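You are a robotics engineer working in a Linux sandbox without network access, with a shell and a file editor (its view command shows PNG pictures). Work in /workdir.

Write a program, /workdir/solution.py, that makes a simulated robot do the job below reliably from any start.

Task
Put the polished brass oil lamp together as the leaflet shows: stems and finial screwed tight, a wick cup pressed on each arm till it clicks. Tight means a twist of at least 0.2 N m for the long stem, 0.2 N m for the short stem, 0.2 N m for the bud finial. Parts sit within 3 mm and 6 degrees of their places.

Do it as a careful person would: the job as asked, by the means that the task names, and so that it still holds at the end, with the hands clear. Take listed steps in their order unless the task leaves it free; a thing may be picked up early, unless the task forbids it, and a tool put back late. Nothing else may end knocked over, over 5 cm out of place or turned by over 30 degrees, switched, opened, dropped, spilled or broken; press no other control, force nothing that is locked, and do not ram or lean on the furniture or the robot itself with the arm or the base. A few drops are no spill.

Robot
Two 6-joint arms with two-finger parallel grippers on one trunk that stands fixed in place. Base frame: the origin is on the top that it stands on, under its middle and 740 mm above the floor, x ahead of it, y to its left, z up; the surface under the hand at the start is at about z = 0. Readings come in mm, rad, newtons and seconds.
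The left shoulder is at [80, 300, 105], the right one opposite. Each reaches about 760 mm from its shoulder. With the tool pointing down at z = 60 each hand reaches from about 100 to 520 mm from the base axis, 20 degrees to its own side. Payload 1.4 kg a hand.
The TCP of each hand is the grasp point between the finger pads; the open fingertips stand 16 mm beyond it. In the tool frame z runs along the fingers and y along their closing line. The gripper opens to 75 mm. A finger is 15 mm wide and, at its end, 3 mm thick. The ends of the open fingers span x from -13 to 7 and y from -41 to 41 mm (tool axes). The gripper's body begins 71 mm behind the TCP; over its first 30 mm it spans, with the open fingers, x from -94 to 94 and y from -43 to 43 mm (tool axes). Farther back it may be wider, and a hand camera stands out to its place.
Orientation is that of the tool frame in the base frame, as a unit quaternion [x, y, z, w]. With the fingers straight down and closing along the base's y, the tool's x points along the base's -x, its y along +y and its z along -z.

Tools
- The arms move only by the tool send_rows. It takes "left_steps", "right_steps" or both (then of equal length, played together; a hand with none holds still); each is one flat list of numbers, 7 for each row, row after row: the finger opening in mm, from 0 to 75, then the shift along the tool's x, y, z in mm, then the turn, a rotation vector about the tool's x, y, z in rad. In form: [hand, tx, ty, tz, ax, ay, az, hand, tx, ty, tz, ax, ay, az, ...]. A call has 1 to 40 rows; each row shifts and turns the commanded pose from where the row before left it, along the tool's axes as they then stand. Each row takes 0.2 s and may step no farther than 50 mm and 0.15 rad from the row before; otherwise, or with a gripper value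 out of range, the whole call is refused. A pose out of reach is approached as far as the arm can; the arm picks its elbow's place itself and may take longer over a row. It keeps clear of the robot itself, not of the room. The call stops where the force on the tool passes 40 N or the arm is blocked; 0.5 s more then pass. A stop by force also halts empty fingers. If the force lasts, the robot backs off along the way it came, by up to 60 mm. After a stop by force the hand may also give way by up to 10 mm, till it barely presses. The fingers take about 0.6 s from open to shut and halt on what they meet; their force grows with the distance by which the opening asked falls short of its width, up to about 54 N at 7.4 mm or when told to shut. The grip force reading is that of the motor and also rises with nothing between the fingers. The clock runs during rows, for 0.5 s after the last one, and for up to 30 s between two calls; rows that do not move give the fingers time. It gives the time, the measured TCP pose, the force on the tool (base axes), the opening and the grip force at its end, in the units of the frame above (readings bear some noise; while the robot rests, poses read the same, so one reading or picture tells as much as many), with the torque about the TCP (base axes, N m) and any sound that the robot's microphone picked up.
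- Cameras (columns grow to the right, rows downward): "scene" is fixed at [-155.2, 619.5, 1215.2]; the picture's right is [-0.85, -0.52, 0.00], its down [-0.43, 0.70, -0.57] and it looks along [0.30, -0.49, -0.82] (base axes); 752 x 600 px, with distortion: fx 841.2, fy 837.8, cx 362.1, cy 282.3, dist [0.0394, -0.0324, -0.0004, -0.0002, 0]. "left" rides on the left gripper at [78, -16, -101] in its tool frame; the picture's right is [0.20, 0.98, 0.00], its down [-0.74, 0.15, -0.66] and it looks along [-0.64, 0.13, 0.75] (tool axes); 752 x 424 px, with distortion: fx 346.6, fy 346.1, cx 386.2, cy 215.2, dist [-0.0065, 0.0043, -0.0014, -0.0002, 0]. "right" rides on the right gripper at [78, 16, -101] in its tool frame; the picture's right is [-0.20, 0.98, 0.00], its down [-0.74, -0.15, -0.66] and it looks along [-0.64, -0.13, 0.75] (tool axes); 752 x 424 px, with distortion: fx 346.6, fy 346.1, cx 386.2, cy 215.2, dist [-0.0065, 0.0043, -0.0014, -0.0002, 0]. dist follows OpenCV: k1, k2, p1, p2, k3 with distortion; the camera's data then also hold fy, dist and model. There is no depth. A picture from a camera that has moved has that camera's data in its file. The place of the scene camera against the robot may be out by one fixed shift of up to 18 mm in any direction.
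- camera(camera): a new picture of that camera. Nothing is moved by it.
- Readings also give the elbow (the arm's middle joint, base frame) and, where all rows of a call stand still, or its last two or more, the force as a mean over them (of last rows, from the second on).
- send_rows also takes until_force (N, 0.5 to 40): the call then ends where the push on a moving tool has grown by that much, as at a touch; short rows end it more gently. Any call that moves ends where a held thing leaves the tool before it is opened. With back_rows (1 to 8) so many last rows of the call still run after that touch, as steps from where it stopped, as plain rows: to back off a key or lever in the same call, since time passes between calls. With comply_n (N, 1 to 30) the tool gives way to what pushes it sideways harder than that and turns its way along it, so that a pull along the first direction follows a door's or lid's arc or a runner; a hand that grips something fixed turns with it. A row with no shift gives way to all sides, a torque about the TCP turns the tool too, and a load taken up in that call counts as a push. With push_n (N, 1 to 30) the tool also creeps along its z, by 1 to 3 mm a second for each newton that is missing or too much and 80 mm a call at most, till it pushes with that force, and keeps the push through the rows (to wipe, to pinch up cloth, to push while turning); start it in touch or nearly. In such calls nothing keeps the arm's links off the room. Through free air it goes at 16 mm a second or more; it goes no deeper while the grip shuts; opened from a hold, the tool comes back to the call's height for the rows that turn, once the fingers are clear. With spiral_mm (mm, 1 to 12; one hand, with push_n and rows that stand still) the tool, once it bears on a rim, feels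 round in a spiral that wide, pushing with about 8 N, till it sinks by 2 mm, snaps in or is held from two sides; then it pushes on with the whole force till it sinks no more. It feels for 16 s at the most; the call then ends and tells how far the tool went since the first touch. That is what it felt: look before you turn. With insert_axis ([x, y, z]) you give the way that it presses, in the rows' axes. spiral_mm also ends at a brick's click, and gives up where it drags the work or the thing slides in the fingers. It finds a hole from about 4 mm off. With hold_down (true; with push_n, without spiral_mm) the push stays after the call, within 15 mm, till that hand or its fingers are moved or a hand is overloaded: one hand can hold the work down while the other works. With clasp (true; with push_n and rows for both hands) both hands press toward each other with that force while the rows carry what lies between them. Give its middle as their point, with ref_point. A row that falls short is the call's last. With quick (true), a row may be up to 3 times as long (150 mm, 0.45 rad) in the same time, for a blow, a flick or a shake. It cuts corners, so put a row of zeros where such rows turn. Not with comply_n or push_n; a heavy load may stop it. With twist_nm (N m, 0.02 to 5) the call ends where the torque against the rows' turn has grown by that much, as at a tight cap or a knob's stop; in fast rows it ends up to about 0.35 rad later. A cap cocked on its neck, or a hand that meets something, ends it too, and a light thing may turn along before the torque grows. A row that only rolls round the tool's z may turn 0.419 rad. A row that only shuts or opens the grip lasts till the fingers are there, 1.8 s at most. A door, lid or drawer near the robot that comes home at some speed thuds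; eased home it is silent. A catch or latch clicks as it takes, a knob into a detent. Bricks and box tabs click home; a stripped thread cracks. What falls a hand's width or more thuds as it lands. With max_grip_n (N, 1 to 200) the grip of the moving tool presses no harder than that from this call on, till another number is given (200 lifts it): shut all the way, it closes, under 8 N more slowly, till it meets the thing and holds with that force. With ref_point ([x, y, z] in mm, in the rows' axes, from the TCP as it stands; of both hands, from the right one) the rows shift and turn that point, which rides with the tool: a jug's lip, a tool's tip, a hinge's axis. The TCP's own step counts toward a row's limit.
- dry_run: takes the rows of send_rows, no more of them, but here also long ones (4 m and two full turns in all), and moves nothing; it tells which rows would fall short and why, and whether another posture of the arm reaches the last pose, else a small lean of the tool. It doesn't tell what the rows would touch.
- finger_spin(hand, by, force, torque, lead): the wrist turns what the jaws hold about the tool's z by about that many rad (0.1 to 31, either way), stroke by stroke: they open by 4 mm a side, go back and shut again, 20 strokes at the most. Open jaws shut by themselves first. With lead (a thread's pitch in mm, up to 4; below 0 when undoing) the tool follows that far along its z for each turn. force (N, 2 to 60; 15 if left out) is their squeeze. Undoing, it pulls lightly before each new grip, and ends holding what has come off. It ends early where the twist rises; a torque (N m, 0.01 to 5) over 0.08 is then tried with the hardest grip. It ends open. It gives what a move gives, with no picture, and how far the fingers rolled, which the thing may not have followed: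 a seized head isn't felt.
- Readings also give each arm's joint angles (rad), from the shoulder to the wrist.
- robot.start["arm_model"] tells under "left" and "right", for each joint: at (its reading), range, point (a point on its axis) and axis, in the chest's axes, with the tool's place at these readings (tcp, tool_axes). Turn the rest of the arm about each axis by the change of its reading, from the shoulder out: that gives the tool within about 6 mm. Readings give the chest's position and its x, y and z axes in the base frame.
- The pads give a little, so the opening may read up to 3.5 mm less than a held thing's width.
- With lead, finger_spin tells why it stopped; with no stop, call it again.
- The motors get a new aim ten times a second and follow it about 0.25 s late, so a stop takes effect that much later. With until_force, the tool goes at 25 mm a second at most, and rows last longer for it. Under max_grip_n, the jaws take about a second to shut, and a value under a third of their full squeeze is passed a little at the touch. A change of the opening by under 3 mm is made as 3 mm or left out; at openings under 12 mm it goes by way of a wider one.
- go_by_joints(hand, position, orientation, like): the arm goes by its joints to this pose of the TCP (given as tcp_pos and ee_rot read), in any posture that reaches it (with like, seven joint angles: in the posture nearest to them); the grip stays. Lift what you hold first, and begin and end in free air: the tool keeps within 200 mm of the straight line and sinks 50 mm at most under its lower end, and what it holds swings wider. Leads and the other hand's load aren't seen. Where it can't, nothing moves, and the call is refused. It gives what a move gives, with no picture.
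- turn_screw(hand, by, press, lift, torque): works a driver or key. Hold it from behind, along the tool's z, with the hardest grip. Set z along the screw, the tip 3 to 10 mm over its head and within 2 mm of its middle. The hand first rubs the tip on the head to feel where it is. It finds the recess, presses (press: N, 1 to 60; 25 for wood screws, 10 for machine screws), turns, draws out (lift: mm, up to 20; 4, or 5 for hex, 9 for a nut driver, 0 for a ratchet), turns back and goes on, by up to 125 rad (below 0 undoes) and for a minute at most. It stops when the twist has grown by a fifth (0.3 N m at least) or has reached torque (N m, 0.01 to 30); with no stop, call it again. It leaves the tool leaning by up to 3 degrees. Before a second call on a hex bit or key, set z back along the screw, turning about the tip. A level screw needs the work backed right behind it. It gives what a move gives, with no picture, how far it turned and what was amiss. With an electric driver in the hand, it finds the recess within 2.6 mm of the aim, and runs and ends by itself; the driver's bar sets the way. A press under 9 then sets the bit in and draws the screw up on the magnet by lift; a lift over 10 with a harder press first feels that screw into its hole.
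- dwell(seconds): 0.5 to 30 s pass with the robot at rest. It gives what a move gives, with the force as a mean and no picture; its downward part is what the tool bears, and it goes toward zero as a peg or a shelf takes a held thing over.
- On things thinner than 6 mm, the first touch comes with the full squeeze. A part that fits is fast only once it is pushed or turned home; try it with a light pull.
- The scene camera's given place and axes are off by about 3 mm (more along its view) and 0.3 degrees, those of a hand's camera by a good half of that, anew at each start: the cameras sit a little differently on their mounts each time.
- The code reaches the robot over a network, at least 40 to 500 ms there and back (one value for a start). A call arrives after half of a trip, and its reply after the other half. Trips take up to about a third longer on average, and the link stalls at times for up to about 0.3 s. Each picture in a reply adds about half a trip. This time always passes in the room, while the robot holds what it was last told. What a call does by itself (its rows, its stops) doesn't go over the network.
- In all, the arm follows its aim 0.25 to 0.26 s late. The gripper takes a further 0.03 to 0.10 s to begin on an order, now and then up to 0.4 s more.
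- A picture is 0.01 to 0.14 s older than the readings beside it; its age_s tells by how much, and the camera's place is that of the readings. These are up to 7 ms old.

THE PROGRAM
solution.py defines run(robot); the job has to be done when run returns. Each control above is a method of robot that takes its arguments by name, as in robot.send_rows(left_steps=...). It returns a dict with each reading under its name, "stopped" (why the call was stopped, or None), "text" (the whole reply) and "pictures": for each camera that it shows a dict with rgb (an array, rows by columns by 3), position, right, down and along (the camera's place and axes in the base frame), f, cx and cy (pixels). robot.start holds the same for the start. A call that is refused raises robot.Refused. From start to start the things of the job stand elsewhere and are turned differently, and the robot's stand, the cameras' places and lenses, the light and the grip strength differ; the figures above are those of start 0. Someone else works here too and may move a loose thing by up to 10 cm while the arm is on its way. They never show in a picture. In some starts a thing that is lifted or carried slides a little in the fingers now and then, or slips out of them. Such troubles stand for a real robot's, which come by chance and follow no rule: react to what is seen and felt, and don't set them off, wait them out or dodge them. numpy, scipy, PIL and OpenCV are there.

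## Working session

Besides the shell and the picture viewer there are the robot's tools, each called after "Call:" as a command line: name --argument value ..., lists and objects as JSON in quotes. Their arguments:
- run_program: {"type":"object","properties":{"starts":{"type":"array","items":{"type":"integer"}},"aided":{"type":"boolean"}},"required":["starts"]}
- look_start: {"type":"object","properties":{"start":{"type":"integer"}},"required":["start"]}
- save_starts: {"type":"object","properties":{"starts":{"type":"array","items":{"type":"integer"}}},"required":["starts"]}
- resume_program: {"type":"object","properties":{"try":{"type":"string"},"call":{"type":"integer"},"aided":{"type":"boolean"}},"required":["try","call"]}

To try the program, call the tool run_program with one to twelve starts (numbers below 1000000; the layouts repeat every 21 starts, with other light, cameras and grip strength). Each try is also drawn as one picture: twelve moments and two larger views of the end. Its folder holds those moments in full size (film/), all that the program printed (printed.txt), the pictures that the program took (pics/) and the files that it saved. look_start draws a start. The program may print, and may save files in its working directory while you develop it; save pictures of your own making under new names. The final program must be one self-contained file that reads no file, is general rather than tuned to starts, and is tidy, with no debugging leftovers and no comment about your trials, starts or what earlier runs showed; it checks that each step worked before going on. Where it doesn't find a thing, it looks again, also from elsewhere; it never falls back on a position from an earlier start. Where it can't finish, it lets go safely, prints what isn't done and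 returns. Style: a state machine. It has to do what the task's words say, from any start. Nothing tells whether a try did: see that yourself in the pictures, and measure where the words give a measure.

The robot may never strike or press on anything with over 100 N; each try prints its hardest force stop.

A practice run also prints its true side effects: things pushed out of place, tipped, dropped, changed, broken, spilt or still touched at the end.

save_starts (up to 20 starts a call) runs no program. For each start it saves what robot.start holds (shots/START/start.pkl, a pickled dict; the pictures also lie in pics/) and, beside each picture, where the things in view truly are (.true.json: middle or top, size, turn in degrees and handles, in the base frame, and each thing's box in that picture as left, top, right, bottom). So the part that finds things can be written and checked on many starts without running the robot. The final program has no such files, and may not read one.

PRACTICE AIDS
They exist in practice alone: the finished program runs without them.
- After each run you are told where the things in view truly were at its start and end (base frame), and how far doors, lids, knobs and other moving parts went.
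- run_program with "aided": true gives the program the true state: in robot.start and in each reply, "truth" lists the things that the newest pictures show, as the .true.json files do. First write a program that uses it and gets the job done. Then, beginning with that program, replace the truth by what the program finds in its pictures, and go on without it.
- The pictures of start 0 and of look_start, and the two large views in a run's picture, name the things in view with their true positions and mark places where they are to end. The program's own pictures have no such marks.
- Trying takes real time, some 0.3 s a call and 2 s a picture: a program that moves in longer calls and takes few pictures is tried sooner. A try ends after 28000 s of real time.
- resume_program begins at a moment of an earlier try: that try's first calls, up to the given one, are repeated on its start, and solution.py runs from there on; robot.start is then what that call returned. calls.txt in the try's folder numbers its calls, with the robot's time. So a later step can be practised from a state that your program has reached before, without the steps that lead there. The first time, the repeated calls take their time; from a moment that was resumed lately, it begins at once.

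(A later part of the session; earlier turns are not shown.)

```bash
cd /workdir && cat src/h_job.py
```

```text
# --------------------------------------------------------------------------------------------------------- job

ORDER = ["dish", "large", "long", "ring", "small", "short", "star", "finial"] + ["cup"] * 5
# Heights on the lamp of each part's underside and of the tip of the rod that it goes on.
STACK = {"dish": (34.4, 91), "large": (54.5, 91), "long": (82.4, 91), "ring": (132.4, 185.3), "small": (156.3, 185.3),
         "short": (176.3, 185.3), "star": (214.3, 245.3), "finial": (236, 245.3)}
LAMP_CYLINDERS = [(60, 0, 45), (20, 45, 290), (87, 132, 168), (43, 214, 228)]
SITE = np.array([270.0, 0, 0])          # where both arms reach all of the lamp
# Twists in N m. The stems get more than the finial, or tightening that would turn them on, and the star with them.
SNUG, TIGHT = 0.15, 0.28
FULL_TWIST = {"long": 0.45, "short": 0.6, "finial": 0.4}
CARRIED_ON = {"ring": 13 * DEG, "star": 2 * DEG}        # how far tightening what comes above turns these parts
THREAD = 1.25                           # mm for a turn
HARDEST_PUSH = 32                       # N


class Job:
    """The state machine. Each state is a method that returns the next state."""

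    def __init__(self, robot):
        self.robot, self.world = robot, World(robot)
        self.arms = left, right = [Arm(robot, self.world, side) for side in SIDES]
        left.other, right.other = right, left
        self.rng = np.random.default_rng(0)
        self.todo = [KINDS[name] for name in ORDER]
        self.arm, self.part, self.seat = left, None, None
        self.site = None                # where the foot is to stand; None once it is there
        self.steps, self.failures = Counter(), Counter()
        self.inspected, self.cleared = [], []
        self.corrections = 0            # how often the part has been gripped again on the lamp

    def run(self):
        state = self.survey
        while state:
            state = self.step(state)

    def step(self, state):
        """Runs one state. Too much trouble or too many states for one part lead to the end."""
        stage = len(self.todo)
        self.steps[stage] += 1
        try:
            following = state()
        except (Trouble, self.robot.Refused) as trouble:
            print(f"{state.__name__}: {trouble}")
            self.failures[stage] += 1
            following = None if state == self.finish else self.recover
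        return following and (following if self.failures[stage] < 12 and self.steps[stage] < 100 else self.finish)

    # ---- looking

    def view(self, rooms, point, distance=250, elevation=50 * DEG, beyond=-12 * DEG, variety=0.0):
        """Looks at a point with the hand that can do so best."""
        options = [(cost + variety * self.rng.random(), room.arm, tool)
                   for room in rooms for cost, tool in zip(*view_poses(room, point, distance, elevation, beyond))]
        for cost, arm, tool in sorted(options, key=lambda option: option[0])[:3]:
            if np.isfinite(cost):
                try:
                    if not rooms[0].other:
                        arm.other.park()
                    arm.travel(tool)
                except NoWay:
                    continue
                return self.world.look(arm.side)
        return []

    def inspect(self, point):
        """Takes a near look at a place on the table, each time from somewhere else."""
        before = self.inspections(point)
        self.inspected.append(point)
        self.view([Room(arm, alone=True) for arm in self.arms], point, 230 if before else 250, variety=3.0 * bool(before))

    def inspections(self, point):
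        return sum(norm(point - other) < 40 for other in self.inspected)

    def clear_doubts(self):
        """Inspects all brass that has not been recognised for certain."""
        world = self.world
        for _ in range(30):
            doubts = [place for place in world.leads + [part.centre for part in world.loose() if not part.sure]
                      if self.inspections(place) < 3]
            if not doubts:
                break
            last = self.inspected[-1] if self.inspected else 600 * Y
            self.inspect(min(doubts, key=lambda place: norm(place - last)))

    def search(self, found):
        """Looks all over the table until something is found."""
        world = self.world
        for _ in range(3):
            for arm in self.arms:
                arm.park()
            places = np.stack(grid(np.arange(-120, 800, 50), np.arange(-900, 901, 50), [10]), -1).astype(float)
            reach = distances(places[:, :2], STAND[3:, :2]).min(1)
            x, y, _ = apply(inverse(world.leaflet_pose()), places).T
            world.unseen = places[(reach < 720) & (distances(places[:, :2], STAND[:, :2]).min(1) > 75)
                                  & ((x < -15) | (np.abs(y) > LEAFLET_WIDTH / 2)) & (world.from_edge(places) > 0)]
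            self.inspected = self.inspected[-1:]
            world.look("scene")
            self.clear_doubts()
            while len(world.unseen) and not found():
                last = self.inspected[-1] if self.inspected else SITE
                nearest = np.argmin(norm(world.unseen - last) + norm(world.unseen - SITE))
                place, world.unseen = world.unseen[nearest], np.delete(world.unseen, nearest, 0)
                self.inspect(place)
                self.clear_doubts()
            world.unseen = world.unseen[:0]
            if found():
                return
            for part in world.loose():
                part.sure, part.detail = False, 0.0
        self.failures[len(self.todo)] += 12
        raise Trouble("a part is nowhere to be seen")

    def watch(self, point, elevation=20 * DEG, variety=0.0):
        """Brings the free hand to where it sees a point of the lamp."""
        return self.view([Room(self.arm.other)], point, 250, elevation, 0.0, variety + 0.3 * self.failures[len(self.todo)])

    def look_with_both(self):
        return self.world.look(self.arm.other.side) + self.world.look(self.arm.side)

    def find_lamp(self, doubt):
        """Looks where the lamp stands after it may have been shifted by about that much."""
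        world = self.world
        for attempt in range(4):
            self.shaken(doubt)
            world.look("scene")
            rooms = [Room(arm, alone=True) for arm in self.arms if not arm.load]
            if world.foot in self.view(rooms, world.lamp()[-1].centre * (0, 0, 0.4) + origin(world.foot.pose), 330, 42 * DEG, variety=attempt):
                return
        raise Trouble("the lamp is not to be seen")

    # ---- getting ready

    def survey(self):
        world = self.world
        world.look("scene")
        world.find_leaflet()
        for arm in self.arms:
            world.take_picture(arm.side)
            swing = arm.goal[0]
            arm.swing_to(backward(shift(300 * towards(swing) + 200 * Z) @ attitude(swing, 25 * DEG)))
        for widest in (75, 25):
            for arm in self.arms:
                postures = np.array([arm.resting(outward * DEG) for outward in range(widest, 24, -10)])
                arm.swing_to(postures[np.argmax(np.minimum(Room(arm).clearance(postures, arm.opening), 25))])
            world.look("scene")
            world.find_leaflet()
        return self.take_stock

    def take_stock(self):
        world = self.world
        if not world.foot:
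            self.search(lambda: world.foot)
        for arm in self.arms[::-1]:
            self.view([Room(arm, alone=True)], origin(world.foot.pose), 330, 42 * DEG)
        self.clear_doubts()
        start = origin(world.foot.pose) * (1, 1, 0)
        sites = SITE + np.stack(grid(np.arange(-30, 21, 10), np.arange(-40, 41, 10), [0]), -1)
        self.site = min(sites, key=lambda site: 60 * len(self.in_the_way(start, site)) + norm(site - SITE))
        return self.make_room

    def in_the_way(self, start, end):
        def blocks(part):
            balls = part_balls(part.kind)
            centres = apply(part.pose, balls[:, :3])
            return (np.minimum(segment_distance(centres, start, end), norm(centres - end) - 22) - balls[:, 3]).min() < 90

        return list(filter(blocks, self.world.loose()))

    def lane(self):
        here = origin(self.world.foot.pose) * (1, 1, 0)
        return [here, here if self.site is None else self.site]

    def hemmed_in(self, part):
        """Whether the half-built lamp would make a part hard to grip when its turn comes."""
        if part in self.cleared or ORDER.index(part.kind.name) <= ORDER.index("ring") or norm(part.centre - self.site) > 230:
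            return False
        rooms = [Room(arm, [part], alone=True, extra=[(*self.site[:2], *size) for size in LAMP_CYLINDERS]) for arm in self.arms]
        return all(grasp.cost > 3.2 for room in rooms for grasp in grasps(room, part.kind, part.pose))

    def make_room(self):
        """Takes away what lies between the foot and its site, and what lies too near to that."""
        start, end = self.lane()
        there = norm(end - start) < 12
        parts = list(filter(self.hemmed_in, self.world.loose())) if there else self.in_the_way(start, end)
        if parts:
            self.part = parts[self.failures[len(self.todo)] % len(parts)]
            self.cleared.append(self.part)
            return self.pick
        if not there:
            return self.slide_foot
        self.site = None
        return self.choose

    def slide_foot(self):
        world, foot = self.world, self.world.foot
        start, end = self.lane()
        height, opening = GRIPS["foot"].standing * Z, 40
        places = np.linspace(start, end, 3 + int(norm(end - start) / 8)) + height
        options = []
        for arm in self.arms:
            bearings = heading(places - origin(arm.hand.parent.pose))
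            for aside, pitch in itertools.product((-0.4, 0, 0.4), (25, 35, 45)):
                turns = attitude(bearings + aside, np.full(len(places), pitch * DEG))
                stages = np.concatenate([shift(places) @ turns, (shift(places + 75 * Z) @ turns)[[0, -1]]])
                options.append((strain(Room(arm, [foot], alone=True), stages[None], opening, 3)[0], arm, turns))
        cost, arm, turns = min(options, key=lambda option: option[0])
        if not np.isfinite(cost):
            raise Trouble("the foot cannot be brought within reach of both arms")
        self.arm = arm
        arm.other.park()
        arm.opening = 75
        arm.travel(shift(places[0] + 75 * Z) @ turns[0])
        for above in (50, 0):
            seen = foot in world.look(arm.side)
            if above and not seen or norm(self.lane()[0] - start) > 20:
                self.find_lamp(30)
                raise Trouble("the foot is not where it was seen")
            arm.opening = opening
            arm.line(shift(origin(foot.pose) + height + above * Z) @ turns[0])
        arm.settle(2)
        arm.grip(0)
        arm.push = 5 * unit(end - start)
        try:
            arm.through(shift(places) @ turns)
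            while (end - origin(arm.hand.pose)) @ unit(end - start) > 5 and norm(arm.push) < 12:
                log("drag", origin(arm.hand.pose) - end, arm.force)  # DEV
                arm.push += 1.5 * unit(end - start)
                arm.send([arm.goal])
        finally:
            arm.relax()
            foot.put(None, shift(origin(arm.hand.pose) * (1, 1, 0)), resting_sigma(foot.local, 6, 0.01))
            arm.grip(opening)
        arm.lift(65)
        self.find_lamp(0)
        return self.make_room

    # ---- fetching

    def choose(self):
        """Settles on the next part."""
        world = self.world
        if self.site is not None:
            return self.make_room
        if not self.todo:
            return self.look_over

        def candidates():
            return [part for part in world.loose(self.todo[0]) if part.sure]

        if not candidates():
            self.search(candidates)
        self.part = min(candidates(), key=lambda part: norm(part.centre - world.foot.centre) + 500 * tilt_of(part.pose))
        return self.pick

    def seats(self, kind):
        """Where on the lamp a part may go."""
        foot, rings = self.world.foot, self.world.lamp("ring")
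        if kind.name == "cup" and rings:
            pegs = spin("z", np.arange(5) * FIFTH) @ shift([ARM_LENGTH, 0, 13.8])
            return [Seat(rings[0], peg, 7.0) for peg in pegs
                    if all(norm(origin(peg) - origin(cup.local)) > 30 for cup in self.world.lamp("cup"))]
        bottom, tip = STACK[kind.name]
        yaw = heading(rings[0].local[:3, 0]) if rings else np.pi + heading(foot.centre) / 2 - heading(foot.pose[:3, 0])
        yaw += CARRIED_ON.get(kind.name, 0)
        return [Seat(foot, shift(bottom * Z) @ spin("z", yaw), tip - bottom)]

    def fitting_costs(self, kind):
        usual = {(arm, pitch): 0.0 for arm in self.arms for pitch in PITCHES if abs(pitch - GRIPS[kind.name].pitch) < 8}
        return self.site is None and fitting_costs(self.arms, kind, self.seats(kind)) or usual

    def plan_grasp(self, part):
        """The best grasp, and whether the part can be fitted with it."""
        world, kind = self.world, part.kind
        found = [grasp for arm in self.arms for grasp in grasps(Room(arm, [part], alone=True), kind, part.pose)]
        costs = self.fitting_costs(kind)
        direct = direct_grasps(found, costs) if self.site is None else []
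        if direct and direct[0].cost < 6:
            return direct[0], True
        best, plan = (direct[0].cost, (direct[0], True)) if direct else (np.inf, None)
        for grasp in sorted(found, key=lambda grasp: grasp.cost)[:6]:
            cost = grasp.cost + best_put_down(world, grasp.arm, part, grasp.hold, self.lane(), costs)[0]
            if cost < best:
                best, plan = cost, (grasp, False)
        log("indirect", best, [d.cost for d in direct[:1]])  # DEV
        if not plan:
            raise Trouble(f"the {kind.title} cannot be gripped where it lies")
        return plan

    def pick(self):
        world, part, kind = self.world, self.part, self.part.kind
        grasp, direct = self.plan_grasp(part)
        log("grasp", kind.name, part.centre, grasp.arm.side, grasp.pitch, grasp.cost, direct, "lean", (part.pose @ inverse(grasp.hold))[2, 1] / DEG)  # DEV
        arm = self.arm = grasp.arm
        self.seat, planned = None, part.pose

        def tool(share):
            return backed_off(part.pose @ inverse(grasp.hold), share)

        def still_there():
            seen = part in world.look(arm.side)
            return part in world.parts and norm(origin(part.pose) - origin(planned)) < 20, seen

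        arm.other.park()
        arm.opening = 75 if Room(arm).clearance(arm.solve(tool(1))[None], 75)[0] > 10 else grasp.opening
        arm.travel(tool(1))
        there, seen = still_there()
        if there:
            arm.opening = grasp.opening
            arm.line(tool(0.7))
            arm.settle(2.5)
            there, seen_again = still_there()
        if not there or not (seen or seen_again):
< truncated lines 314-338 >
....6, 1.5, 0.02, 0.05, 0.02])
        arm.carry(part)

    def put_down(self):
        world, arm, part, kind = self.world, self.arm, self.part, self.part.kind
        cost, pose = best_put_down(world, arm, part, part.local, self.lane(), self.fitting_costs(kind))
        if pose is None:
            raise Trouble(f"there is no place to put the {kind.title} down")
        log("put down", origin(pose), cost)  # DEV
        self.seat = None
        arm.other.park()
        arm.travel(backed_off(pose @ inverse(squared(part.local, kind))))
        self.allow_for_sliding()
        world.look(arm.side)
        arm.settle(3)
        arm.line(shift(-3 * Z) @ pose @ inverse(squared(part.local, kind)), step=6)
        self.let_go(None, laid(part.pose, rest_of(kind, pose)), resting_sigma(pose, 4, 0.1))
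        arm.line(backed_off(arm.aim))
        world.look(arm.side)
        return self.choose

    def allow_for_sliding(self):
        self.part.loosen([2, 0, 2, 0, 0.04, 0])

    def let_go(self, parent, local, sigma):
        self.part.put(parent, local, sigma)
        self.arm.carry(None)
        self.arm.relax()
        self.arm.grip(open_width(self.part.kind, bool(parent)))

    # ---- fitting

    def tool_over_seat(self, height):
        return shift(height * Z) @ self.seat.pose @ inverse(self.part.local)

    def off_seat(self):
        return origin(self.part.pose) - origin(self.seat.pose)

    def fit(self):
        """Brings the held part over its seat and lowers it onto the rod or peg."""
        world, arm, part, kind = self.world, self.arm, self.part, self.part.kind
        room = fitting_room(arm, kind)
        cost, self.seat = min((best_fitting(room, kind, part.local, seat, not kind.round) for seat in self.seats(kind)),
                              key=lambda fitting: fitting[0])
        log("fit cost", cost)  # DEV
        if not np.isfinite(cost):
            raise Trouble(f"the {kind.title} cannot be fitted as it is held")
        depth = self.seat.depth
        arm.other.park()
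        arm.travel(self.seat.standoff @ self.tool_over_seat(0))
        self.watch(origin(self.seat.pose) + depth * Z)
        arm.heard, self.corrections = "", 0
        for _ in range(4):
            self.align(depth + 6)
            sunk = self.enter(depth)
            if kind.screwed:
                self.turn_by(-55 * DEG)
            elif sunk:
                return self.press if kind.name == "cup" else self.lower
            if not self.withdraw():
                return self.screw if kind.screwed else self.step_back
        raise Trouble(f"the {kind.title} does not go on")

    def align(self, height):
        for attempt in range(6):
            if attempt == 0 or not seen:
                self.allow_for_sliding()
                self.shaken(3.0 * attempt)
            found = self.look_with_both()
            seen = self.part in found and any(part in found for part in self.world.lamp())
            off = self.off_seat() - height * Z
            log("align", seen, off, tilt_of(self.part.pose) / DEG)  # DEV
            if seen and attempt and norm(off[:2]) < 0.8 and abs(off[2]) < 3:
                return
            if seen:
                self.arm.line(self.tool_over_seat(height), step=5)
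                self.arm.settle(0.7, point=origin(self.part.local))
            else:
                self.watch(self.part.centre, variety=3.0)
        if not seen:
            raise Trouble(f"the {self.part.kind.title} and the lamp are not both in sight")

    def enter(self, depth):
        """Lowers the part over the tip, and feels round for the hole if it rests on the tip."""
        arm = self.arm
        arm.line(self.tool_over_seat(depth - 9), step=2)
        for radius in (3, 5, None):
            off = self.off_seat()
            log("enter", off - depth * Z)  # DEV
            if off[2] < depth - 3.5 and norm(off[:2]) < 6:
                return True
            if radius:
                share = np.arange(1, 25) / 24
                arm.through(shift(radius * np.sin(np.pi * share)[:, None] * towards(25 * share)) @ arm.aim)
                self.world.foot.loosen([0.5, 0.5, 0, 0, 0, 0])
        return False

    def withdraw(self):
        """Takes the held part off the lamp if it follows a light pull. If it has caught, it is left there."""
        part, seat = self.part, self.seat
        if self.arm.yields_to(5 if part.kind.screwed else 3.5):
            self.arm.line(self.tool_over_seat(seat.depth + 15), step=6)
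            return True
        self.leave_on_lamp(1.5)
        return False

    def leave_on_lamp(self, doubt):
        part, seat = self.part, self.seat
        local = shift(max(0, self.off_seat()[2]) * Z) @ seat.local @ spin("z", self.twist_on_seat())
        self.let_go(seat.base, local, [0.5, 0.5, doubt, 0.005, 0.005, 0.04])

    def twist_on_seat(self):
        return heading((inverse(self.seat.pose) @ self.part.pose)[:3, 0])

    def lower(self):
        """Slides a plain part down its rod and leaves it there."""
        arm = self.arm
        arm.line(self.tool_over_seat(-3), step=4)
        if self.part.kind.name == "star":
            self.look_with_both()
            arm.line(self.tool_over_seat(-3))
        log("lowered", self.off_seat())  # DEV
        self.leave_on_lamp(3.0)
        return self.step_back

    def step_back(self):
        self.arm.lift(self.seat.depth + 15)
        return self.check

    def turn_by(self, angle, step=0.12, **options):
        """Turns the hand about the lamp's axis."""
        count = 1 + int(abs(angle) / step)
        turns = spin("z", angle * np.arange(1, count + 1) / count)
        return self.arm.through(about(origin(self.seat.pose), turns) @ self.arm.aim, **options)

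    def screw(self):
        """Runs a stem or the finial down in quick strokes, and tightens it in a slow one."""
        world, arm, part = self.world, self.arm, self.part
        opening = open_width(part.kind)
        arm.other.park()
        first, last, pitch = best_stroke(Room(arm, [part]), origin(part.pose) + 10 * Z, opening)
        log("stroke", first / DEG, last / DEG, pitch / DEG)  # DEV

        def tool(yaw):
            return shift(origin(part.pose) + 9 * Z) @ attitude(yaw, pitch)

        def stroke(twist, slow):
            """Turns the part clockwise and lets go. Returns whether it met the twist."""
            self.turn_by(wrap(first - heading(arm.aim[:3, 2])))
            world.look(arm.side)
            arm.line(tool(first))
            arm.settle(1.2 if slow else 2.0, tries=4 if slow else 2)
            self.close_on(part)
            met = self.turn_by(-min(first - last, 0.99 if slow else np.pi), 0.025 if slow else 0.12, twist_nm=twist)
            turned = wrap(first - heading(arm.hand.pose[:3, 2]))
            log("stroke", twist, met, turned / DEG, arm.torque[2], self.off_seat()[2], arm.reply[arm.side + "_gripper_force"], _yaws())  # DEV
            arm.grip(opening)
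            part.local = shift(-THREAD * turned / (2 * np.pi) * Z) @ part.local
            self.shaken(2.0 if met or slow else 0.5)
            world.look(arm.side)
            arm.bias = np.zeros(6)
            arm.line(tool(first - turned))
            return met

        arm.grip(opening)
        if norm(origin(arm.aim) - origin(tool(0))) > 20:
            arm.travel(tool((first + last) / 2) @ shift(-60 * Z))
            world.look(arm.side)
        arm.line(tool(np.clip(heading(arm.aim[:3, 2]), last, first)), step=6)
        for _ in range(int(45 / (first - last)) + 4):
            if stroke(SNUG, False) and (stroke(FULL_TWIST[part.kind.name], True) or stroke(TIGHT, True)):
                part.fast = True
                self.turn_by(wrap((first + last) / 2 - heading(arm.aim[:3, 2])))
                arm.line(arm.aim @ shift(-60 * Z))
                self.watch(part.centre)
                return self.check
        raise Trouble(f"the {part.kind.title} does not get tight")

    def shaken(self, by):
        """Allows for the lamp and its loose parts having moved a little."""
        world = self.world
        keyed = world.lamp("ring") + world.lamp("star")
        world.foot.loosen([by, by, 0, 0, 0, 0.02 * by * bool(keyed)])
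        for part in keyed:
            part.loosen([0, 0, 0, 0, 0, 0.015 * by])

    def push_home(self):
        """Pushes down, harder and harder, until there is a click."""
        arm = self.arm
        for force in [*np.linspace(8, HARDEST_PUSH, 7), 12, 0]:
            if "snap" not in arm.heard or force < norm(arm.push):
                arm.push = -force * Z
                arm.send([arm.goal])
                log("press", force, arm.force, origin(arm.hand.pose) - origin(arm.aim), arm.heard)  # DEV

    def press(self):
        """Presses the held cup on its peg and leaves it there."""
        self.arm.line(self.tool_over_seat(0))
        self.push_home()
        self.leave_on_lamp(2.0)
        return self.step_back

    def press_on_top(self):
        """Presses with the fingertips on a cup that is on its peg but has not clicked."""
        fingertips = shift(self.part.kind.height * Z) @ attitude(0, 30 * DEG) @ shift(-FINGER[0, [0, 2, 1]] * (1, 0, 1))
        self.reach_for_part(inverse(fingertips), 16)
        self.push_home()
        self.arm.relax()
        return self.step_back

    def check(self):
        """Makes sure that the part sits where it belongs."""
        world, part, kind, seat = self.world, self.part, self.part.kind, self.seat
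        part.fast |= kind.name == "cup" and "snap" in self.arm.heard
        self.shaken(1.0)
        seen = part in self.look_with_both()
        for _ in range(3):
            if not seen:
                part.loosen([0.5, 0.5, 4, 0.02, 0.02, 0.1])
                seen = part in self.watch(part.centre, 28 * DEG, 3.0)
        if not seen:
            self.give_up_part()
            raise Trouble(f"the {kind.title} is not on the lamp")
        if kind.name == "star":
            self.watch(part.centre, 55 * DEG)
            self.seat = seat = self.seats(kind)[0]
        height, twist = self.off_seat()[2], wrap(self.twist_on_seat(), FIFTH) * (kind.name == "star")
        log("check", kind.name, self.off_seat(), twist / DEG, part.fast, _yaws())  # DEV
        if kind.screwed and not part.fast:
            return self.screw
        self.corrections += 1
        if kind.name == "cup" and not part.fast:
            return self.press_on_top if self.corrections < 3 else self.grip_again
        if not part.fast and self.corrections < 4 and (height > 2.5 or abs(twist) > 2 * DEG):
            return self.grip_again
        part.put(seat.base, shift(origin(seat.local) - origin(part.local)) @ part.local,
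                 [0.3, 0.3, 0.4, 0.003, 0.003, 0.015])
        self.todo.pop(0)
        self.part = self.seat = None
        return self.choose

    def give_up_part(self):
        self.world.dropped.add(self.part.kind)
        self.world.forget(self.part)
        self.part = self.seat = None

    def reach_for_part(self, hold, opening):
        """Brings a hand from above to the part on the lamp."""
        world, part, kind = self.world, self.part, self.part.kind
        here = self.seat._replace(local=shift(origin(part.local) - origin(self.seat.local)) @ self.seat.local)
        (cost, place), arm = min(((best_fitting(fitting_room(arm, kind, [part]), kind, hold, here, kind.name == "ring"), arm)
                                  for arm in self.arms), key=lambda way: way[0][0])
        if not np.isfinite(cost):
            raise Trouble(f"the {kind.title} cannot be reached on the lamp")
        self.arm = arm
        arm.other.park()
        arm.opening, arm.heard = opening, ""
        arm.travel(place.standoff @ place.pose @ inverse(hold))
        self.watch(part.centre)
        for above in (20, 6):
            world.look(arm.side)
            arm.line(shift(above * Z) @ place.pose @ inverse(hold), step=6)
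            arm.settle(1.0)
        arm.line(place.pose @ inverse(hold), step=3)

    def grip_again(self):
        """Takes hold of a part that is on the lamp but not as it should be."""
        part, kind = self.part, self.part.kind
        self.reach_for_part(holds(kind, GRIPS[kind.name].pitch, kind.usual_rest) @ spin("z", FIFTH / 2), open_width(kind))
        self.take_hold()
        twist = self.twist_on_seat()
        self.seat = self.seat._replace(local=self.seat.local @ spin("z", twist - wrap(twist, FIFTH) * (kind.name == "star")))
        if kind.name != "cup":
            return self.lower
        if self.withdraw():
            raise Trouble("the wick cup does not click")
        part.fast = True
        return self.step_back

    # ---- ending

    def recover(self):
        """Gets the hand free and clear after trouble."""
        world, arm, part, seat = self.world, self.arm, self.part, self.seat
        over_seat = bool(arm.load and seat) and norm(self.off_seat()[:2]) < 10
        if arm.load and arm.width < 6:
            arm.carry(None)
            if over_seat:
                part.put(seat.base, shift(4 * part.kind.screwed * Z) @ seat.local, [0.5, 0.5, 3, 0.01, 0.01, 0.1])
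            else:
                self.give_up_part()
        arm.relax()
        if arm.load and (not over_seat or self.off_seat()[2] > seat.depth + 4 or self.withdraw()):
            return self.put_down
        if arm.opening < 10:
            arm.grip(min(75, max(arm.width + 22, open_width(part.kind) if part else 0)))
        if self.part in world.loose():
            self.part.loosen([5, 5, 0, 0, 0, 0.1])
        if Room(arm, alone=True).clearance(arm.goal[None], arm.opening)[0] < 12 and slack(arm.solve(backed_off(arm.aim))) > 0:
            arm.line(backed_off(arm.aim))
        return self.check if self.part in world.lamp() else self.choose if world.foot else self.take_stock

    def look_over(self):
        """Looks at the finished lamp from both sides."""
        world, seen = self.world, []
        self.shaken(2.0)
        for attempt in range(3):
            for arm in self.arms:
                seen += self.view([Room(arm, alone=True)], world.foot.centre + 125 * Z, 280, 30 * DEG, 0.0, 2.0 * attempt)
            missing = [cup for cup in world.lamp("cup") if cup not in seen]
            if not missing:
                log("over", [part.kind.name for part in world.lamp() if part not in seen], wrap(heading(world.lamp("star")[0].local[:3, 0]) - heading(world.lamp("ring")[0].local[:3, 0]), FIFTH) / DEG, _yaws())  # DEV
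                return self.finish
        for self.part in missing:
            self.todo.append(self.part.kind)
            self.give_up_part()
        raise Trouble("a wick cup has come off")

    def finish(self):
        if self.todo:
            print("Not done:", ", ".join(kind.title for kind in self.todo))
        if self.todo and self.recover() == self.put_down:
            self.put_down()
        for arm in self.arms:
            arm.park()


def run(robot):
    Job(robot).run()
```

```bash
cd /workdir && sed -n 310,342p src/h_job.py; cat src/g_plan.py
```

```text
            arm.line(tool(0.7))
            arm.settle(2.5)
            there, seen_again = still_there()
        if not there or not (seen or seen_again):
            if part in world.parts:
                part.sure, part.detail = False, 0.0
            raise Trouble(f"the {kind.title} is not where it was seen")
        arm.line(tool(0), step=6)
        if arm.settle(1.2, tries=3) and still_there()[0]:
            arm.line(tool(0))
            if arm.settle(1.2, tries=4):
                self.take_hold()
                arm.line(backed_off(arm.aim))
                world.look(arm.side)
                return self.fit if direct else self.put_down
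        world.bad_poses.append(arm.aim)
        raise Trouble(f"the fingers did not get round the {kind.title}")

    def close_on(self, part):
        arm = self.arm
        arm.grip(0)
        if abs(arm.width - GRIPS[part.kind.name].width) > 4:
            self.world.bad_poses.append(arm.aim)
            raise Trouble(f"the fingers did not close on the {part.kind.title} as they should")

    def take_hold(self):
        arm, part = self.arm, self.part
        self.close_on(part)
        part.put(arm.hand, squared(inverse(arm.hand.pose) @ part.pose, part.kind), [1.5, 0.6, 1.5, 0.02, 0.05, 0.02])
        arm.carry(part)

    def put_down(self):
        world, arm, part, kind = self.world, self.arm, self.part, self.part.kind
# ---------------------------------------------------------------------------------------------------- planning

# Where a part is gripped when it stands and when it lies (height on its axis), the opening that this reads as,
# the best pitch of the fingers against its axis, and how far out toward the fingertips it is held.
Grip = namedtuple("Grip", "standing lying width pitch reach", defaults=[0])
GRIPS = {
    "foot": Grip(55, 55, 7, 35), "dish": Grip(22, 15, 23.5, 35), "large": Grip(19, 13, 39.5, 35),
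    "long": Grip(44, 6, 28.5, 62), "ring": Grip(26, 18, 24.5, 35), "small": Grip(18, 10, 28.5, 35),
    "short": Grip(36, 6, 26.5, 65), "star": Grip(23, 16, 23.5, 42), "finial": Grip(18, 6, 26.5, 68),
    "cup": Grip(21, 17, 35.3, 38, 7),
}
PITCHES = np.r_[np.arange(-175, 180, 10), 49, 52, 128, 131]
STANDOFF = 42.0

Grasp = namedtuple("Grasp", "cost arm pitch hold opening")      # hold: the pose of the part in the tool frame


class Seat(namedtuple("Seat", "base local depth")):
    """A part's pose on another part, and how far above that it comes free of the rod or peg."""

    @property
    def pose(self):
        return self.base.pose @ self.local

    @property
    def standoff(self):
        """The shift from the seat to where a part is clear of the lamp."""
        return shift((self.depth + 22) * Z + (origin(self.pose) - origin(self.base.pose)) * (0.4, 0.4, 0))


def open_width(kind, on_lamp=False):
    return GRIPS[kind.name].width + (13 if on_lamp else 22)


def strain(room, poses, opening, least, low=False):
    """Cost of passing through each row of tool poses: it grows near joint limits, obstacles and earlier trouble."""
    q = room.arm.solve(poses)
    spare = slack(q).min(1)
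    cost, reached = np.full(len(q), np.inf), spare > 0.04
    if reached.any():
        gap = room.clearance(q[reached].reshape(-1, 6), opening, None, low).reshape(-1, q.shape[1]).min(1)
        cost[reached] = np.where(gap > least, 3 * np.exp(-spare[reached] / 0.13) + 5 * np.exp(-gap / 10)
                                 + 0.15 * norm(q[reached, 0, 4:]), np.inf)
    for bad in room.arm.world.bad_poses:
        cost += 2 * np.exp(-norm(norm((poses - bad) / (0.35, 0.35, 0.35, 60)))).max(1)
    return cost


def holds(kind, pitches, rest):
    """Poses of a resting part in the tool frame, for pitches of the fingers against its axis in degrees."""
    grip = GRIPS[kind.name]
    point = grip.standing * Z - grip.reach * X if rest.tilt < 0.1 else grip.lying * Z
    return inverse(shift(point) @ attitude(0, np.asarray(pitches) * DEG))


def grasp_poses(kind, pose, pitches):
    """Tool poses that grip a resting part with the fingertips clear of the table, their pitches and how awkward
    they are. If no pitches are given, grasps that lean or take another place on the part are among them."""
    grip, rest, plain = GRIPS[kind.name], rest_of(kind, pose), pitches is not None
    if 0.1 < rest.tilt < 3:
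        spins, leans, aside = [0, np.pi], np.arange(-32, 33, 8) * DEG, kind.screwed * (grip.standing - grip.lying) * Z
    else:
        spins = sum(grid((np.arange(5) + 0.5) * FIFTH, [-0.15, 0, 0.15])) if kind.name == "ring" else np.arange(24) * 15 * DEG
        leans, aside = [0], (grip.reach - 7) * X
    spins, pitches, leans, moved = grid(spins, pitches, [0], [0]) if plain else grid(spins, PITCHES, leans, range(1 + aside.any()))
    poses = laid(pose, rest) @ spin("z", spins + leans) @ shift(moved[:, None] * aside) @ inverse(holds(kind, pitches, rest))
    down = poses[:, 2, 2] < -np.cos(56 * DEG)
    poses, half = poses[down], grip.width / 2 + 5
    lowest = apply(poses, FINGER[:4, [0, 2, 1]] * (1, 0, 1))[..., 2].min(1) - half * np.abs(poses[:, 2, 1])
    back = np.maximum(0, 1 - lowest) / poses[:, 2, 2]
    return poses @ shift(back[:, None] * Z), pitches[down], (10 * leans ** 2 + moved * (6 if aside[2] else 1))[down]


def backed_off(poses, share=1.0):
    """Tool poses drawn back from a grasp on the table: up and toward the wrist, in the plane of the fingers."""
    way, across = STANDOFF * Z - 20 * poses[..., :3, 2] * (1, 1, 0), poses[..., :3, 1]
    return shift(share * (way - across * (way * across).sum(-1, keepdims=True))) @ poses


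def approach(poses, count=4):
    return np.stack([backed_off(poses, share) for share in np.linspace(0, 1, count)], 1)


def squared(hold, kind):
    """A hold as the closing fingers make it: the part's axis in the middle between them."""
    axis = unit(hold[:3, 2] * (1, 0, 1))
    hold = shift(-hold[1, 3] * Y) @ about(origin(hold), turn(np.cross(hold[:3, 2], axis))) @ hold
    return hold @ spin("z", -np.arctan2(hold[1, 0], hold[1, 1])) if kind.round else hold


def grasps(room, kind, pose, pitches=None):
    """The best way for an arm to pick up a resting part, for each pitch that allows it."""
    poses, pitches, awkward = grasp_poses(kind, pose, pitches)
    openings = open_width(kind) - np.array([0, 11])
    costs = np.array([strain(room, approach(poses), opening, 1, low=True) + 2 * i for i, opening in enumerate(openings)])
    cost = costs.min(0) + awkward
    best = [np.argmin(np.where(pitches == pitch, cost, np.inf)) for pitch in np.unique(pitches[np.isfinite(cost)])]
    return [Grasp(cost[i], room.arm, pitches[i], inverse(poses[i]) @ pose, openings[costs[:, i].argmin()]) for i in best]


def fitting_room(arm, kind, without=()):
    return Room(arm, [*without, *arm.world.lamp("ring" if kind.name == "cup" else "")], alone=True)


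def best_fitting(room, kind, hold, seat, keyed):
    """The seat turned about its axis as suits the arm best, after the cost of that."""
    spins = np.arange(5) * FIFTH if keyed else np.arange(90) * 4 * DEG
    poses = seat.pose @ spin("z", spins)
    stages = [poses, shift((seat.depth + 15) * Z) @ poses, seat.standoff @ poses] + [poses @ spin("z", -55 * DEG)] * kind.screwed
    tools = np.stack(stages, 1) @ inverse(hold)
    cost = strain(room, tools, open_width(kind, True), -3)
    if kind.name == "cup":
        for i in np.flatnonzero(np.isfinite(cost)):
            q = room.arm.solve(tools[i, 0])
            cost[i] += 20 * max(0, -slack(q + room.arm.give(q, -32 * Z)))
    return cost.min(), seat._replace(local=seat.local @ spin("z", spins[cost.argmin()]))


def fitting_costs(arms, kind, seats):
    """For each arm and pitch that can bring a part to one of the seats, how hard that is."""
    costs = {}
    for arm in arms:
        room = fitting_room(arm, kind)
        for pitch in PITCHES[(PITCHES > 10) & (PITCHES < (90 if kind.screwed else 55))]:
            cost = min(best_fitting(room, kind, holds(kind, pitch, kind.usual_rest), seat, False)[0] for seat in seats)
            if np.isfinite(cost):
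                costs[arm, pitch] = cost + ((pitch - GRIPS[kind.name].pitch) / 15) ** 2
    return costs


def direct_grasps(found, costs):
    """Those grasps after which a part can be fitted without being put down again, the best first."""
    return sorted((grasp._replace(cost=grasp.cost + costs[grasp.arm, grasp.pitch] - min(costs.values()))
                   for grasp in found if (grasp.arm, grasp.pitch) in costs), key=lambda grasp: grasp.cost)


def best_stroke(room, point, opening):
    """First and last direction and the pitch of the fingers for turning something at a point."""
    yaws = heading(point - origin(room.arm.hand.parent.pose)) + np.arange(-60, 61, 5) * DEG
    best = (0.0, None)
    for pitch in np.array([55, 60, 50, 65, 70]) * DEG:
        free = strain(room, (shift(point) @ attitude(yaws, np.full(len(yaws), pitch)))[:, None], opening, -2) < 9
        for a, b in np.flatnonzero(np.diff(np.r_[0, free, 0])).reshape(-1, 2):
            if yaws[b - 1] - yaws[a] > best[0] + 0.1:
                best = (yaws[b - 1] - yaws[a], (yaws[b - 1], yaws[a], pitch))
    if best[0] < 0.5:
        raise Trouble("there is no room to turn the hand")
    return best[1]


def segment_distance(points, a, b):
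    along = np.clip((points - a) @ (b - a) / max((b - a) @ (b - a), 1e-6), 0, 1)
    return norm((points - a - along[..., None] * (b - a))[..., :2])


def free_spots(world, part, lane):
    """Places on the table where a part is out of the way of the others and of the lane that the lamp needs."""
    spots = np.stack(grid(np.arange(140, 540, 25), np.arange(-550, 551, 25), [0]), -1).astype(float)
    gap = np.min([segment_distance(spots, *lane) - 95, norm(spots - lane[1]) - 125]
                 + [norm((spots - other.centre)[:, :2]) - other.kind.size / 2 for other in world.loose() if other is not part]
                 + [norm((spots - lead)[:, :2]) - 40 for lead in world.leads]
                 + [norm(spots[:, :2] - post[:2]) - 130 for post in STAND]
                 + [-apply(inverse(world.leaflet_pose()), spots)[:, 0]], 0) - part.kind.size / 2
    good = (gap > 25) & (world.from_edge(spots) > part.kind.size / 2 + 40)
    return spots[good], gap[good]


def resting_poses(kind, spots, rest):
    """A part resting at each spot, turned in every direction: one row of poses for a spot."""
    yaws, signs = grid(np.arange(16) * np.pi / 8, [1, -1] if 0.1 < rest.tilt < 3 else [1])
    poses = spin("z", yaws) @ spin("y", signs * rest.tilt)
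    return shift(spots[:, None] + rest.height * Z - poses[:, :3, 2] * (1, 1, 0) * kind.height / 2) @ poses


def best_put_down(world, arm, part, hold, lane, costs):
    """Cost and pose for putting a held part down: near by, or, given fitting costs, ready for a direct grasp."""
    kind = part.kind
    rooms = [Room(each, [part], alone=True) for each in (arm, arm.other)]
    spots, gaps = free_spots(world, part, lane)
    poses, rough = [], []
    for rest in kind.rests:
        rows = resting_poses(kind, spots, rest)
        poses.append(rows.reshape(-1, 4, 4))
        cost = np.repeat(norm(spots - part.centre) / 300 + 3 * np.exp(-gaps / 30) + (rest is not kind.usual_rest), rows.shape[1])
        if costs:
            spare = np.max([slack(each.solve(approach(poses[-1] @ flip @ inverse(holds(kind, pitch, rest)), 2))).min(1)
                            - 0.1 * (extra - min(costs.values()))
                            for (each, pitch), extra in costs.items() for flip in spin("z", np.array([0, np.pi]))], 0)
            cost += 3 * np.exp(-np.maximum(spare, -0.3) / 0.13)
        rough.append(cost)
    poses, rough = np.concatenate(poses), np.concatenate(rough)
    tools = approach(poses @ inverse(squared(hold, kind)), 3)
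    spare = slack(arm.solve(tools)).min(1)
    usable = np.flatnonzero((spare > 0.06) & (tools[:, 0, 2, 2] < -np.cos(57 * DEG)))
    order = usable[np.argsort((rough + 3 * np.exp(-np.maximum(spare, 0) / 0.13))[usable])][:400]
    cost = rough[order] + strain(rooms[0], tools[order], open_width(kind), 4, low=True)
    best = (np.inf, None)
    for i in np.argsort(cost)[:12 if costs else 1]:
        if costs and cost[i] < best[0]:
            found = [grasp for room in rooms
                     for grasp in grasps(room, kind, poses[order[i]], [pitch for each, pitch in costs if each is room.arm])]
            cost[i] += min([grasp.cost for grasp in direct_grasps(found, costs)] + [10])
        if cost[i] < best[0]:
            best = (cost[i], poses[order[i]])
    return best


def view_poses(room, point, distance, elevation, beyond):
    """Costs and tool poses from which the hand's camera sees a point, that many rad beyond the fingertips."""
    arm = room.arm
    bearing = heading(point - origin(arm.hand.parent.pose))
    yaw, down, far = grid(np.arange(-75, 76, 25) * DEG, elevation + np.arange(-24, 25, 8) * DEG,
                          distance * np.array([0.85, 1, 1.2, 1.5, 1.9]))
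    tools = attitude(bearing + yaw, 52 * DEG - beyond - down)
    sight = tools[:, :3, :3] @ apply(spin("y", beyond), unit(-origin(arm.hand.camera.local)))
    tools = shift(point - sight * far[:, None] - apply(tools, origin(arm.hand.camera.local))) @ tools
    cost = strain(room, tools[:, None], arm.opening, 18)
    behind_post = [segment_distance(0 * Z, point * (1, 1, 0), eye * (1, 1, 0)) < 60 for eye in point - sight * far[:, None]]
    return cost + 4 * np.abs(np.log(far / distance)) + 3 * np.abs(down - elevation) + 5 * np.array(behind_post), tools
```

```bash
cd /workdir && cat src/f_arm.py
```

```text
# ------------------------------------------------------------------------------------------------------ motion

OVERHANG = 140.0                        # farther beyond the table's edge there may be a wall


class Trouble(Exception):
    """A step did not go as planned."""


class NoWay(Trouble):
    """A motion was not begun because it cannot be carried out."""


class Slipped(Trouble):
    """The held part has left the fingers."""


def part_balls(kind):
    """Balls (x, y, z, radius) that fill a part."""
    balls = []
    for radius, bottom, top in kind.cylinders:
        if radius > 25:
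            size = min((top - bottom) / 2 + 3, 11)
            balls += [(*p, size) for p in circle(radius - size + 2, (bottom + top) / 2, 18)]
            balls += [(*p, size) for p in circle(radius / 2, (bottom + top) / 2, 8)]
        else:
            count = int((top - bottom) / 18) + 1
            balls += [(0, 0, bottom + (top - bottom) * (i + 0.5) / count, radius) for i in range(count)]
    return np.array(balls)


def part_cylinders(kind, pose):
    """Upright cylinders (x, y, radius, bottom, top) round a part."""
    if tilt_of(pose) < 0.2:
        return [(*origin(pose)[:2], r, pose[2, 3] + bottom, pose[2, 3] + top) for r, bottom, top in kind.cylinders]
    balls = part_balls(kind)
    return [(x, y, r, z - r, z + r) for (x, y, z), r in zip(apply(pose, balls[:, :3]), balls[:, 3] + 1)]


def distances(points, others):
    return np.sqrt(np.abs((points ** 2).sum(-1)[..., None] - 2 * points @ others.T + (others ** 2).sum(-1)))


class Room:
    """The obstacles that one arm has to keep clear of, as they stand now."""

    def __init__(self, arm, without=(), alone=False, extra=()):
        world, self.arm = arm.world, arm
        self.things = np.array([*extra] + [c for part in world.parts if part not in without and part is not arm.load
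                                for c in part_cylinders(part.kind, part.pose)]
                               + [(x, y, 30, 0, 30 if world.foot else 95) for x, y, _ in world.leads]).reshape(-1, 5)
        self.to_leaflet = inverse(world.leaflet_pose())
        self.other = None if alone else arm.other.balls(arm.other.hand.read, arm.other.opening, arm.other.load)

    def clearance(self, q, opening, load=None, low=False):
        """Least distance to any obstacle for each set of joint angles. With low, fingertips may touch the table."""
        if len(q) > 200:
            return np.concatenate([self.clearance(q[i:i + 200], opening, load, low) for i in range(0, len(q), 200)])
        centres, radii = self.arm.balls(q, opening, load)

        def from_cylinders(cylinders):
            across = distances(centres[..., :2], cylinders[:, :2]) - cylinders[:, 2]
            up = np.maximum(cylinders[:, 3] - centres[..., 2:], centres[..., 2:] - cylinders[:, 4])
            return np.where((across > 0) & (up > 0), np.hypot(across, up), np.maximum(across, up)).min(-1, initial=500)

        table, stand = centres[..., 2].copy(), (from_cylinders(STAND) - 8 + radii) / 2
        table[:, LINK_BALLS:LINK_BALLS + FINGERTIP_BALLS] += 40 * low
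        stand[:, :UPPER_ARM_BALLS] = 500
        own = norm(centres[:, LINK_BALLS:, None] - centres[:, None, :UPPER_ARM_BALLS]) - radii[:UPPER_ARM_BALLS]
        stand[:, LINK_BALLS:] = np.minimum(stand[:, LINK_BALLS:], own.min(-1))
        x, y, z = np.moveaxis(apply(self.to_leaflet, centres), -1, 0)
        leaflet = np.max([(LEAFLET_LEAN * z - x - 8) / np.hypot(1, LEAFLET_LEAN), np.abs(y) - LEAFLET_WIDTH / 2 - 15,
                          z - LEAFLET_HEIGHT - 10, x - LEAFLET_DEPTH], 0)
        gaps = np.min([from_cylinders(self.things), table, stand, leaflet, self.arm.world.from_edge(centres) + OVERHANG], 0)
        if self.other:
            gaps = np.minimum(gaps, (distances(centres, self.other[0]) - self.other[1]).min(-1) - 30)
        return (gaps - radii).min(-1)

    def route(self, start, goal, rng):
        """Joint angles of the corners of a free path, with as wide a berth as can be had."""
        for berth, tries in ((25, 120), (12, 300), (7, 700)):
            path = Router(self, np.array([start, goal]), berth, rng).search(tries)
            if path:
                return path[1:]
        raise NoWay("there is no free path")


class Router:
    """Grows a tree of free postures from each end of a way until the two meet."""

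    def __init__(self, room, ends, berth, rng):
        self.room, self.arm, self.ends, self.berth, self.rng = room, room.arm, ends, berth, rng
        self.at_ends = room.clearance(ends, self.arm.opening, self.arm.load)

    def free_line(self, a, b):
        """The postures from a toward b as far as they are free, and whether that is all the way."""
        line = np.linspace(a, b, 2 + int(norm((b - a) * JOINT_REACH) / 11))
        for first in range(1, len(line), 16):
            q = line[first:first + 16]
            needed = (self.at_ends - 1.5 + 1.4 * self.berth * distances(q, self.ends)).min(1, initial=self.berth)
            free = self.room.clearance(q, self.arm.opening, self.arm.load) > needed
            if not free.all():
                return line[:first + free.argmin()], False
        return line, True

    def random_posture(self, near):
        arm, rng = self.arm, self.rng
        between = self.ends[0] + rng.uniform(-0.1, 1.1) * (self.ends[1] - self.ends[0])
        swing = between[0] + rng.normal(0, 0.3)
        high = shift(towards(swing) * rng.uniform(200, 450) + rng.uniform(150, 400) * Z) @ attitude(swing, rng.uniform(0.4, 1.3))
        choices = [backward(high), between + rng.normal(0, 0.25, 6), near + rng.normal(0, 50, 6) / JOINT_REACH,
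                   arm.solve(shift(rng.normal(0, 45, 3) + 50 * Z) @ arm.pose_at(near))]
        return np.clip(choices[rng.integers(4)], JOINT_MIN + 0.03, JOINT_MAX - 0.03)

    def search(self, tries):
        if self.free_line(*self.ends)[1]:
            return list(self.ends)
        trees = [[[end]] for end in self.ends]          # for each posture of a tree, the path to it

        def extend(tree, target):
            path = tree[norm((np.array([path[-1] for path in tree]) - target) * JOINT_REACH).argmin()]
            line, reached = self.free_line(path[-1], target)
            if len(line) > 1:
                tree.append(path + [line[-1 if reached else (len(line) * 3) // 4]])
            return len(line) > 1, reached

        for attempt in range(tries):
            tree, other = trees[attempt % 2], trees[1 - attempt % 2]
            if extend(tree, self.random_posture(tree[self.rng.integers(len(tree))][-1]))[0] and extend(other, tree[-1][-1])[1]:
                return self.shortened(trees[0][-1] + trees[1][-1][-2::-1])
        return None

    def shortened(self, path):
        for _ in range(3):
            for i in range(len(path) - 2, 0, -1):
                before, here, after = path[i - 1:i + 2]
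                nearer = (before + 3 * here + after) / 5
                if self.free_line(before, after)[1]:
                    del path[i]
                elif self.free_line(nearer, before)[1] and self.free_line(nearer, after)[1]:
                    path[i] = nearer
        return path


def slack(q):
    """How far joint angles are from their nearest limit."""
    return (np.minimum(q - JOINT_MIN, JOINT_MAX - q)).min(-1)


MOST_BIAS = np.array([0.03, 0.03, 0.03, 0.07, 0.06, 0.06])


class Arm:
    """Moves one arm. Joint angles are those of the readings, poses are true ones as far as they are known."""

    def __init__(self, robot, world, side):
        self.robot, self.world, self.side, self.hand = robot, world, side, world.hands[side]
        self.rng = np.random.default_rng(0)
        self.other = self.load = None
        self.push = np.zeros(3)         # force that the hand is to put on what it touches
        self.heard = ""
        self.in_step = True             # whether the commanded pose is known exactly
        self.read(robot.start)
        self.opening = min(self.width, 75)
        self._restart()

    def read(self, reply):
        self.reply = reply
        q = np.array(reply[self.side + "_joint angles"])[[0, 1, 3, 4, 5, 6]] - (0, 0, 0, 0, np.pi / 2, 0)
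        q[[0, 4, 5]] *= -SIDES[self.side]
        self.width = reply[self.side + "_gripper_width"]
        self.force = np.array(reply[self.side + "_contact_force"])
        self.torque = np.array(reply[self.side + "_wrist_torque"])
        self.hand.follow(q, round(self.width))

    def _restart(self):
        """Goes on from a command that equals the readings."""
        self.goal = self.sent = self.hand.read
        self.bias = np.zeros(6)

    def solve(self, pose):
        return backward(inverse(self.hand.parent.pose) @ pose) - self.hand.joints + self.hand.read

    def pose_at(self, q):
        return self.hand.parent.pose @ forward(q + self.hand.joints - self.hand.read)[0]

    @property
    def aim(self):
        return self.pose_at(self.goal)

    def balls(self, q, opening, load):
        """Centres and radii of balls that fill the links, the hand and its load."""
        base = self.hand.parent.pose
        tool, joints = forward(q + self.hand.joints - self.hand.read)
        links, link_radii = link_balls(joints)
        balls = hand_balls(self.side, round(self.width if load else opening))
        if load:
            carried = part_balls(load.kind)
            balls = np.vstack([balls, np.c_[apply(load.local, carried[:, :3]), carried[:, 3]]])
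        return apply(base, np.concatenate([links, apply(tool, balls[:, :3])], -2)), np.r_[link_radii, balls[:, 3]]

    def give(self, q, force):
        """How far the soft joints have to be commanded beyond q for the hand to exert a force."""
        return joint_torques(q, origin(forward(q)[0]), force) / STIFFNESS

    def carry(self, part):
        self.load, self.hand.mass = part, part.kind.mass if part else 0.0

    def send(self, path, **options):
        """Runs through joint angles, one row for each. Returns whether a stop asked for in options came."""
        force = self.push + 9.81 * self.hand.mass * Z
        commands = [self.sent]
        for q in [self.sent] * int(slack(self.sent) < 0.005) + [q + self.bias + self.give(q, force) for q in path]:
            q = np.clip(q, JOINT_MIN + 0.01, JOINT_MAX - 0.01)
            step = inverse(forward(commands[-1])[0]) @ forward(q)[0]
            count = 1 + int(max(norm(origin(step)) / 42, norm(turn_vector(step)) / 0.13))
            commands += list(np.linspace(commands[-1], q, count + 1)[1:])
        poses = forward(np.array(commands))[0]
        steps = inverse(poses[:-1]) @ poses[1:]
        rows = np.c_[np.full(len(steps), self.opening), origin(steps), turn_vector(steps)]
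        self.goal, self.sent = path[-1], commands[-1]
        for first in range(0, len(rows), 40):
            reply = self.robot.send_rows(**{self.side + "_steps": rows[first:first + 40].ravel().tolist()}, **options)
            self.read(reply)
            self.other.read(reply)
            self.heard += str(reply.get("heard", ""))
            short = [key for key in reply if "out of reach" in key]
            if reply["stopped"] or short:
                return self._stopped(reply["stopped"] or str(reply[short[0]]), "torque grew" in str(reply["stopped"]))
        if self.load and self.width < 6:
            raise Slipped(f"the {self.load.kind.title} slipped out of the fingers")
        return False

    def _stopped(self, reason, expected):
        aim = self.aim
        self._restart()
        self.in_step = "now the measured" in reason
        if "left the tool" in reason:
            raise Slipped(f"the {self.load.kind.title if self.load else 'part'} slipped out of the fingers")
        if not expected:
            self.world.bad_poses.append(aim)
            raise Trouble(reason)
        return True

    def line(self, pose, step=12.0, swing=0.08, **options):
        """Goes straight to a pose."""
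        start = self.aim
        move, twist = origin(pose) - origin(start), turn_vector(pose @ inverse(start))
        count = 1 + int(max(norm(move) / step, norm(twist) / swing))
        return self.through([shift(move * s) @ about(origin(start), turn(twist * s)) @ start
                             for s in np.arange(1, count + 1) / count], **options)

    def through(self, poses, **options):
        path = self.solve(np.array(poses))
        if slack(path).min() < -0.01:
            raise NoWay("a pose is out of reach")
        return self.send(path, **options)

    def settle(self, tolerance=1.0, tries=6, point=(0, 0, 0)):
        """Makes up for friction and sag until a point of the hand is where it is meant to be.
        Returns whether the hand is free to go there."""
        before = np.inf
        for attempt in range(tries):
            error = norm((apply(self.aim, point) - apply(self.hand.pose, point)) * (1, 1, 0.6))
            if error < tolerance:
                break
            if error > max(5, 0.75 * before):
                return False
            before = error
            self.bias = np.clip(self.bias + (0.9 if attempt == 0 else 0.7) * (self.goal - self.hand.read), -MOST_BIAS, MOST_BIAS)
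            self.send([self.goal])
        return True

    def relax(self):
        """Takes the strain out of an arm that leans on something."""
        self.push, self.bias = np.zeros(3), np.zeros(6)
        self.send([self.hand.read])

    def grip(self, opening):
        if abs(opening - self.opening) > 2:
            self.opening = opening
            self.send([self.goal])

    def swing_to(self, q):
        """Goes straight to joint angles, starting and ending gently."""
        share = np.linspace(0, 1, 9)[:, None]
        poses = forward(self.goal + share * (q - self.goal))[0]
        steps = inverse(poses[:-1]) @ poses[1:]
        count = 2 + int(max(norm(origin(steps)).sum() / 28, norm(turn_vector(steps)).sum() / 0.085))
        share = np.cumsum(np.minimum(np.minimum(np.arange(count), np.arange(count)[::-1]) + 1, 3))
        self.send(self.goal + (share / share[-1])[:, None] * (q - self.goal))

    def travel(self, pose):
        """Goes to a pose round all obstacles."""
        goal = self.solve(pose)
        if slack(goal) < -0.01:
            raise NoWay("a pose is out of reach")
        if norm(goal - self.goal) > 0.03:
            self.bias = self.bias * bool(self.load)
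            for q in Room(self).route(self.goal, goal, self.rng):
                start = self.goal
                try:
                    self.swing_to(q)
                except Slipped:
                    raise
                except Trouble:
                    back = start - self.goal
                    self.swing_to(self.goal + back * 40 / max(40, norm(back * JOINT_REACH)))
                    raise

    def lift(self, height):
        self.line(shift(height * Z) @ self.aim)

    def yields_to(self, pull):
        """Pulls lightly upward and tells whether the hand follows."""
        self.relax()
        before = self.hand.pose[2, 3]
        self.push = pull * Z
        self.send([self.goal] * 3)
        log("pull", self.hand.pose[2, 3] - before)  # DEV
        risen = self.hand.pose[2, 3] - before > 1.5 * pull
        self.relax()
        return risen

    def resting(self, outward=25 * DEG):
        swing = outward * SIDES[self.side]
        return backward(shift(210 * towards(swing) + 260 * Z) @ attitude(swing, 45 * DEG))

    def park(self):
        self.travel(self.pose_at(self.resting()))
        if not self.in_step:
            self.in_step = True
            self.read(self.robot.go_by_joints(hand=self.side, position=list(self.reply[self.side + "_tcp_pos"]),
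                                              orientation=list(self.reply[self.side + "_ee_rot"]),
                                              like=list(self.reply[self.side + "_joint angles"])))
            self._restart()
```

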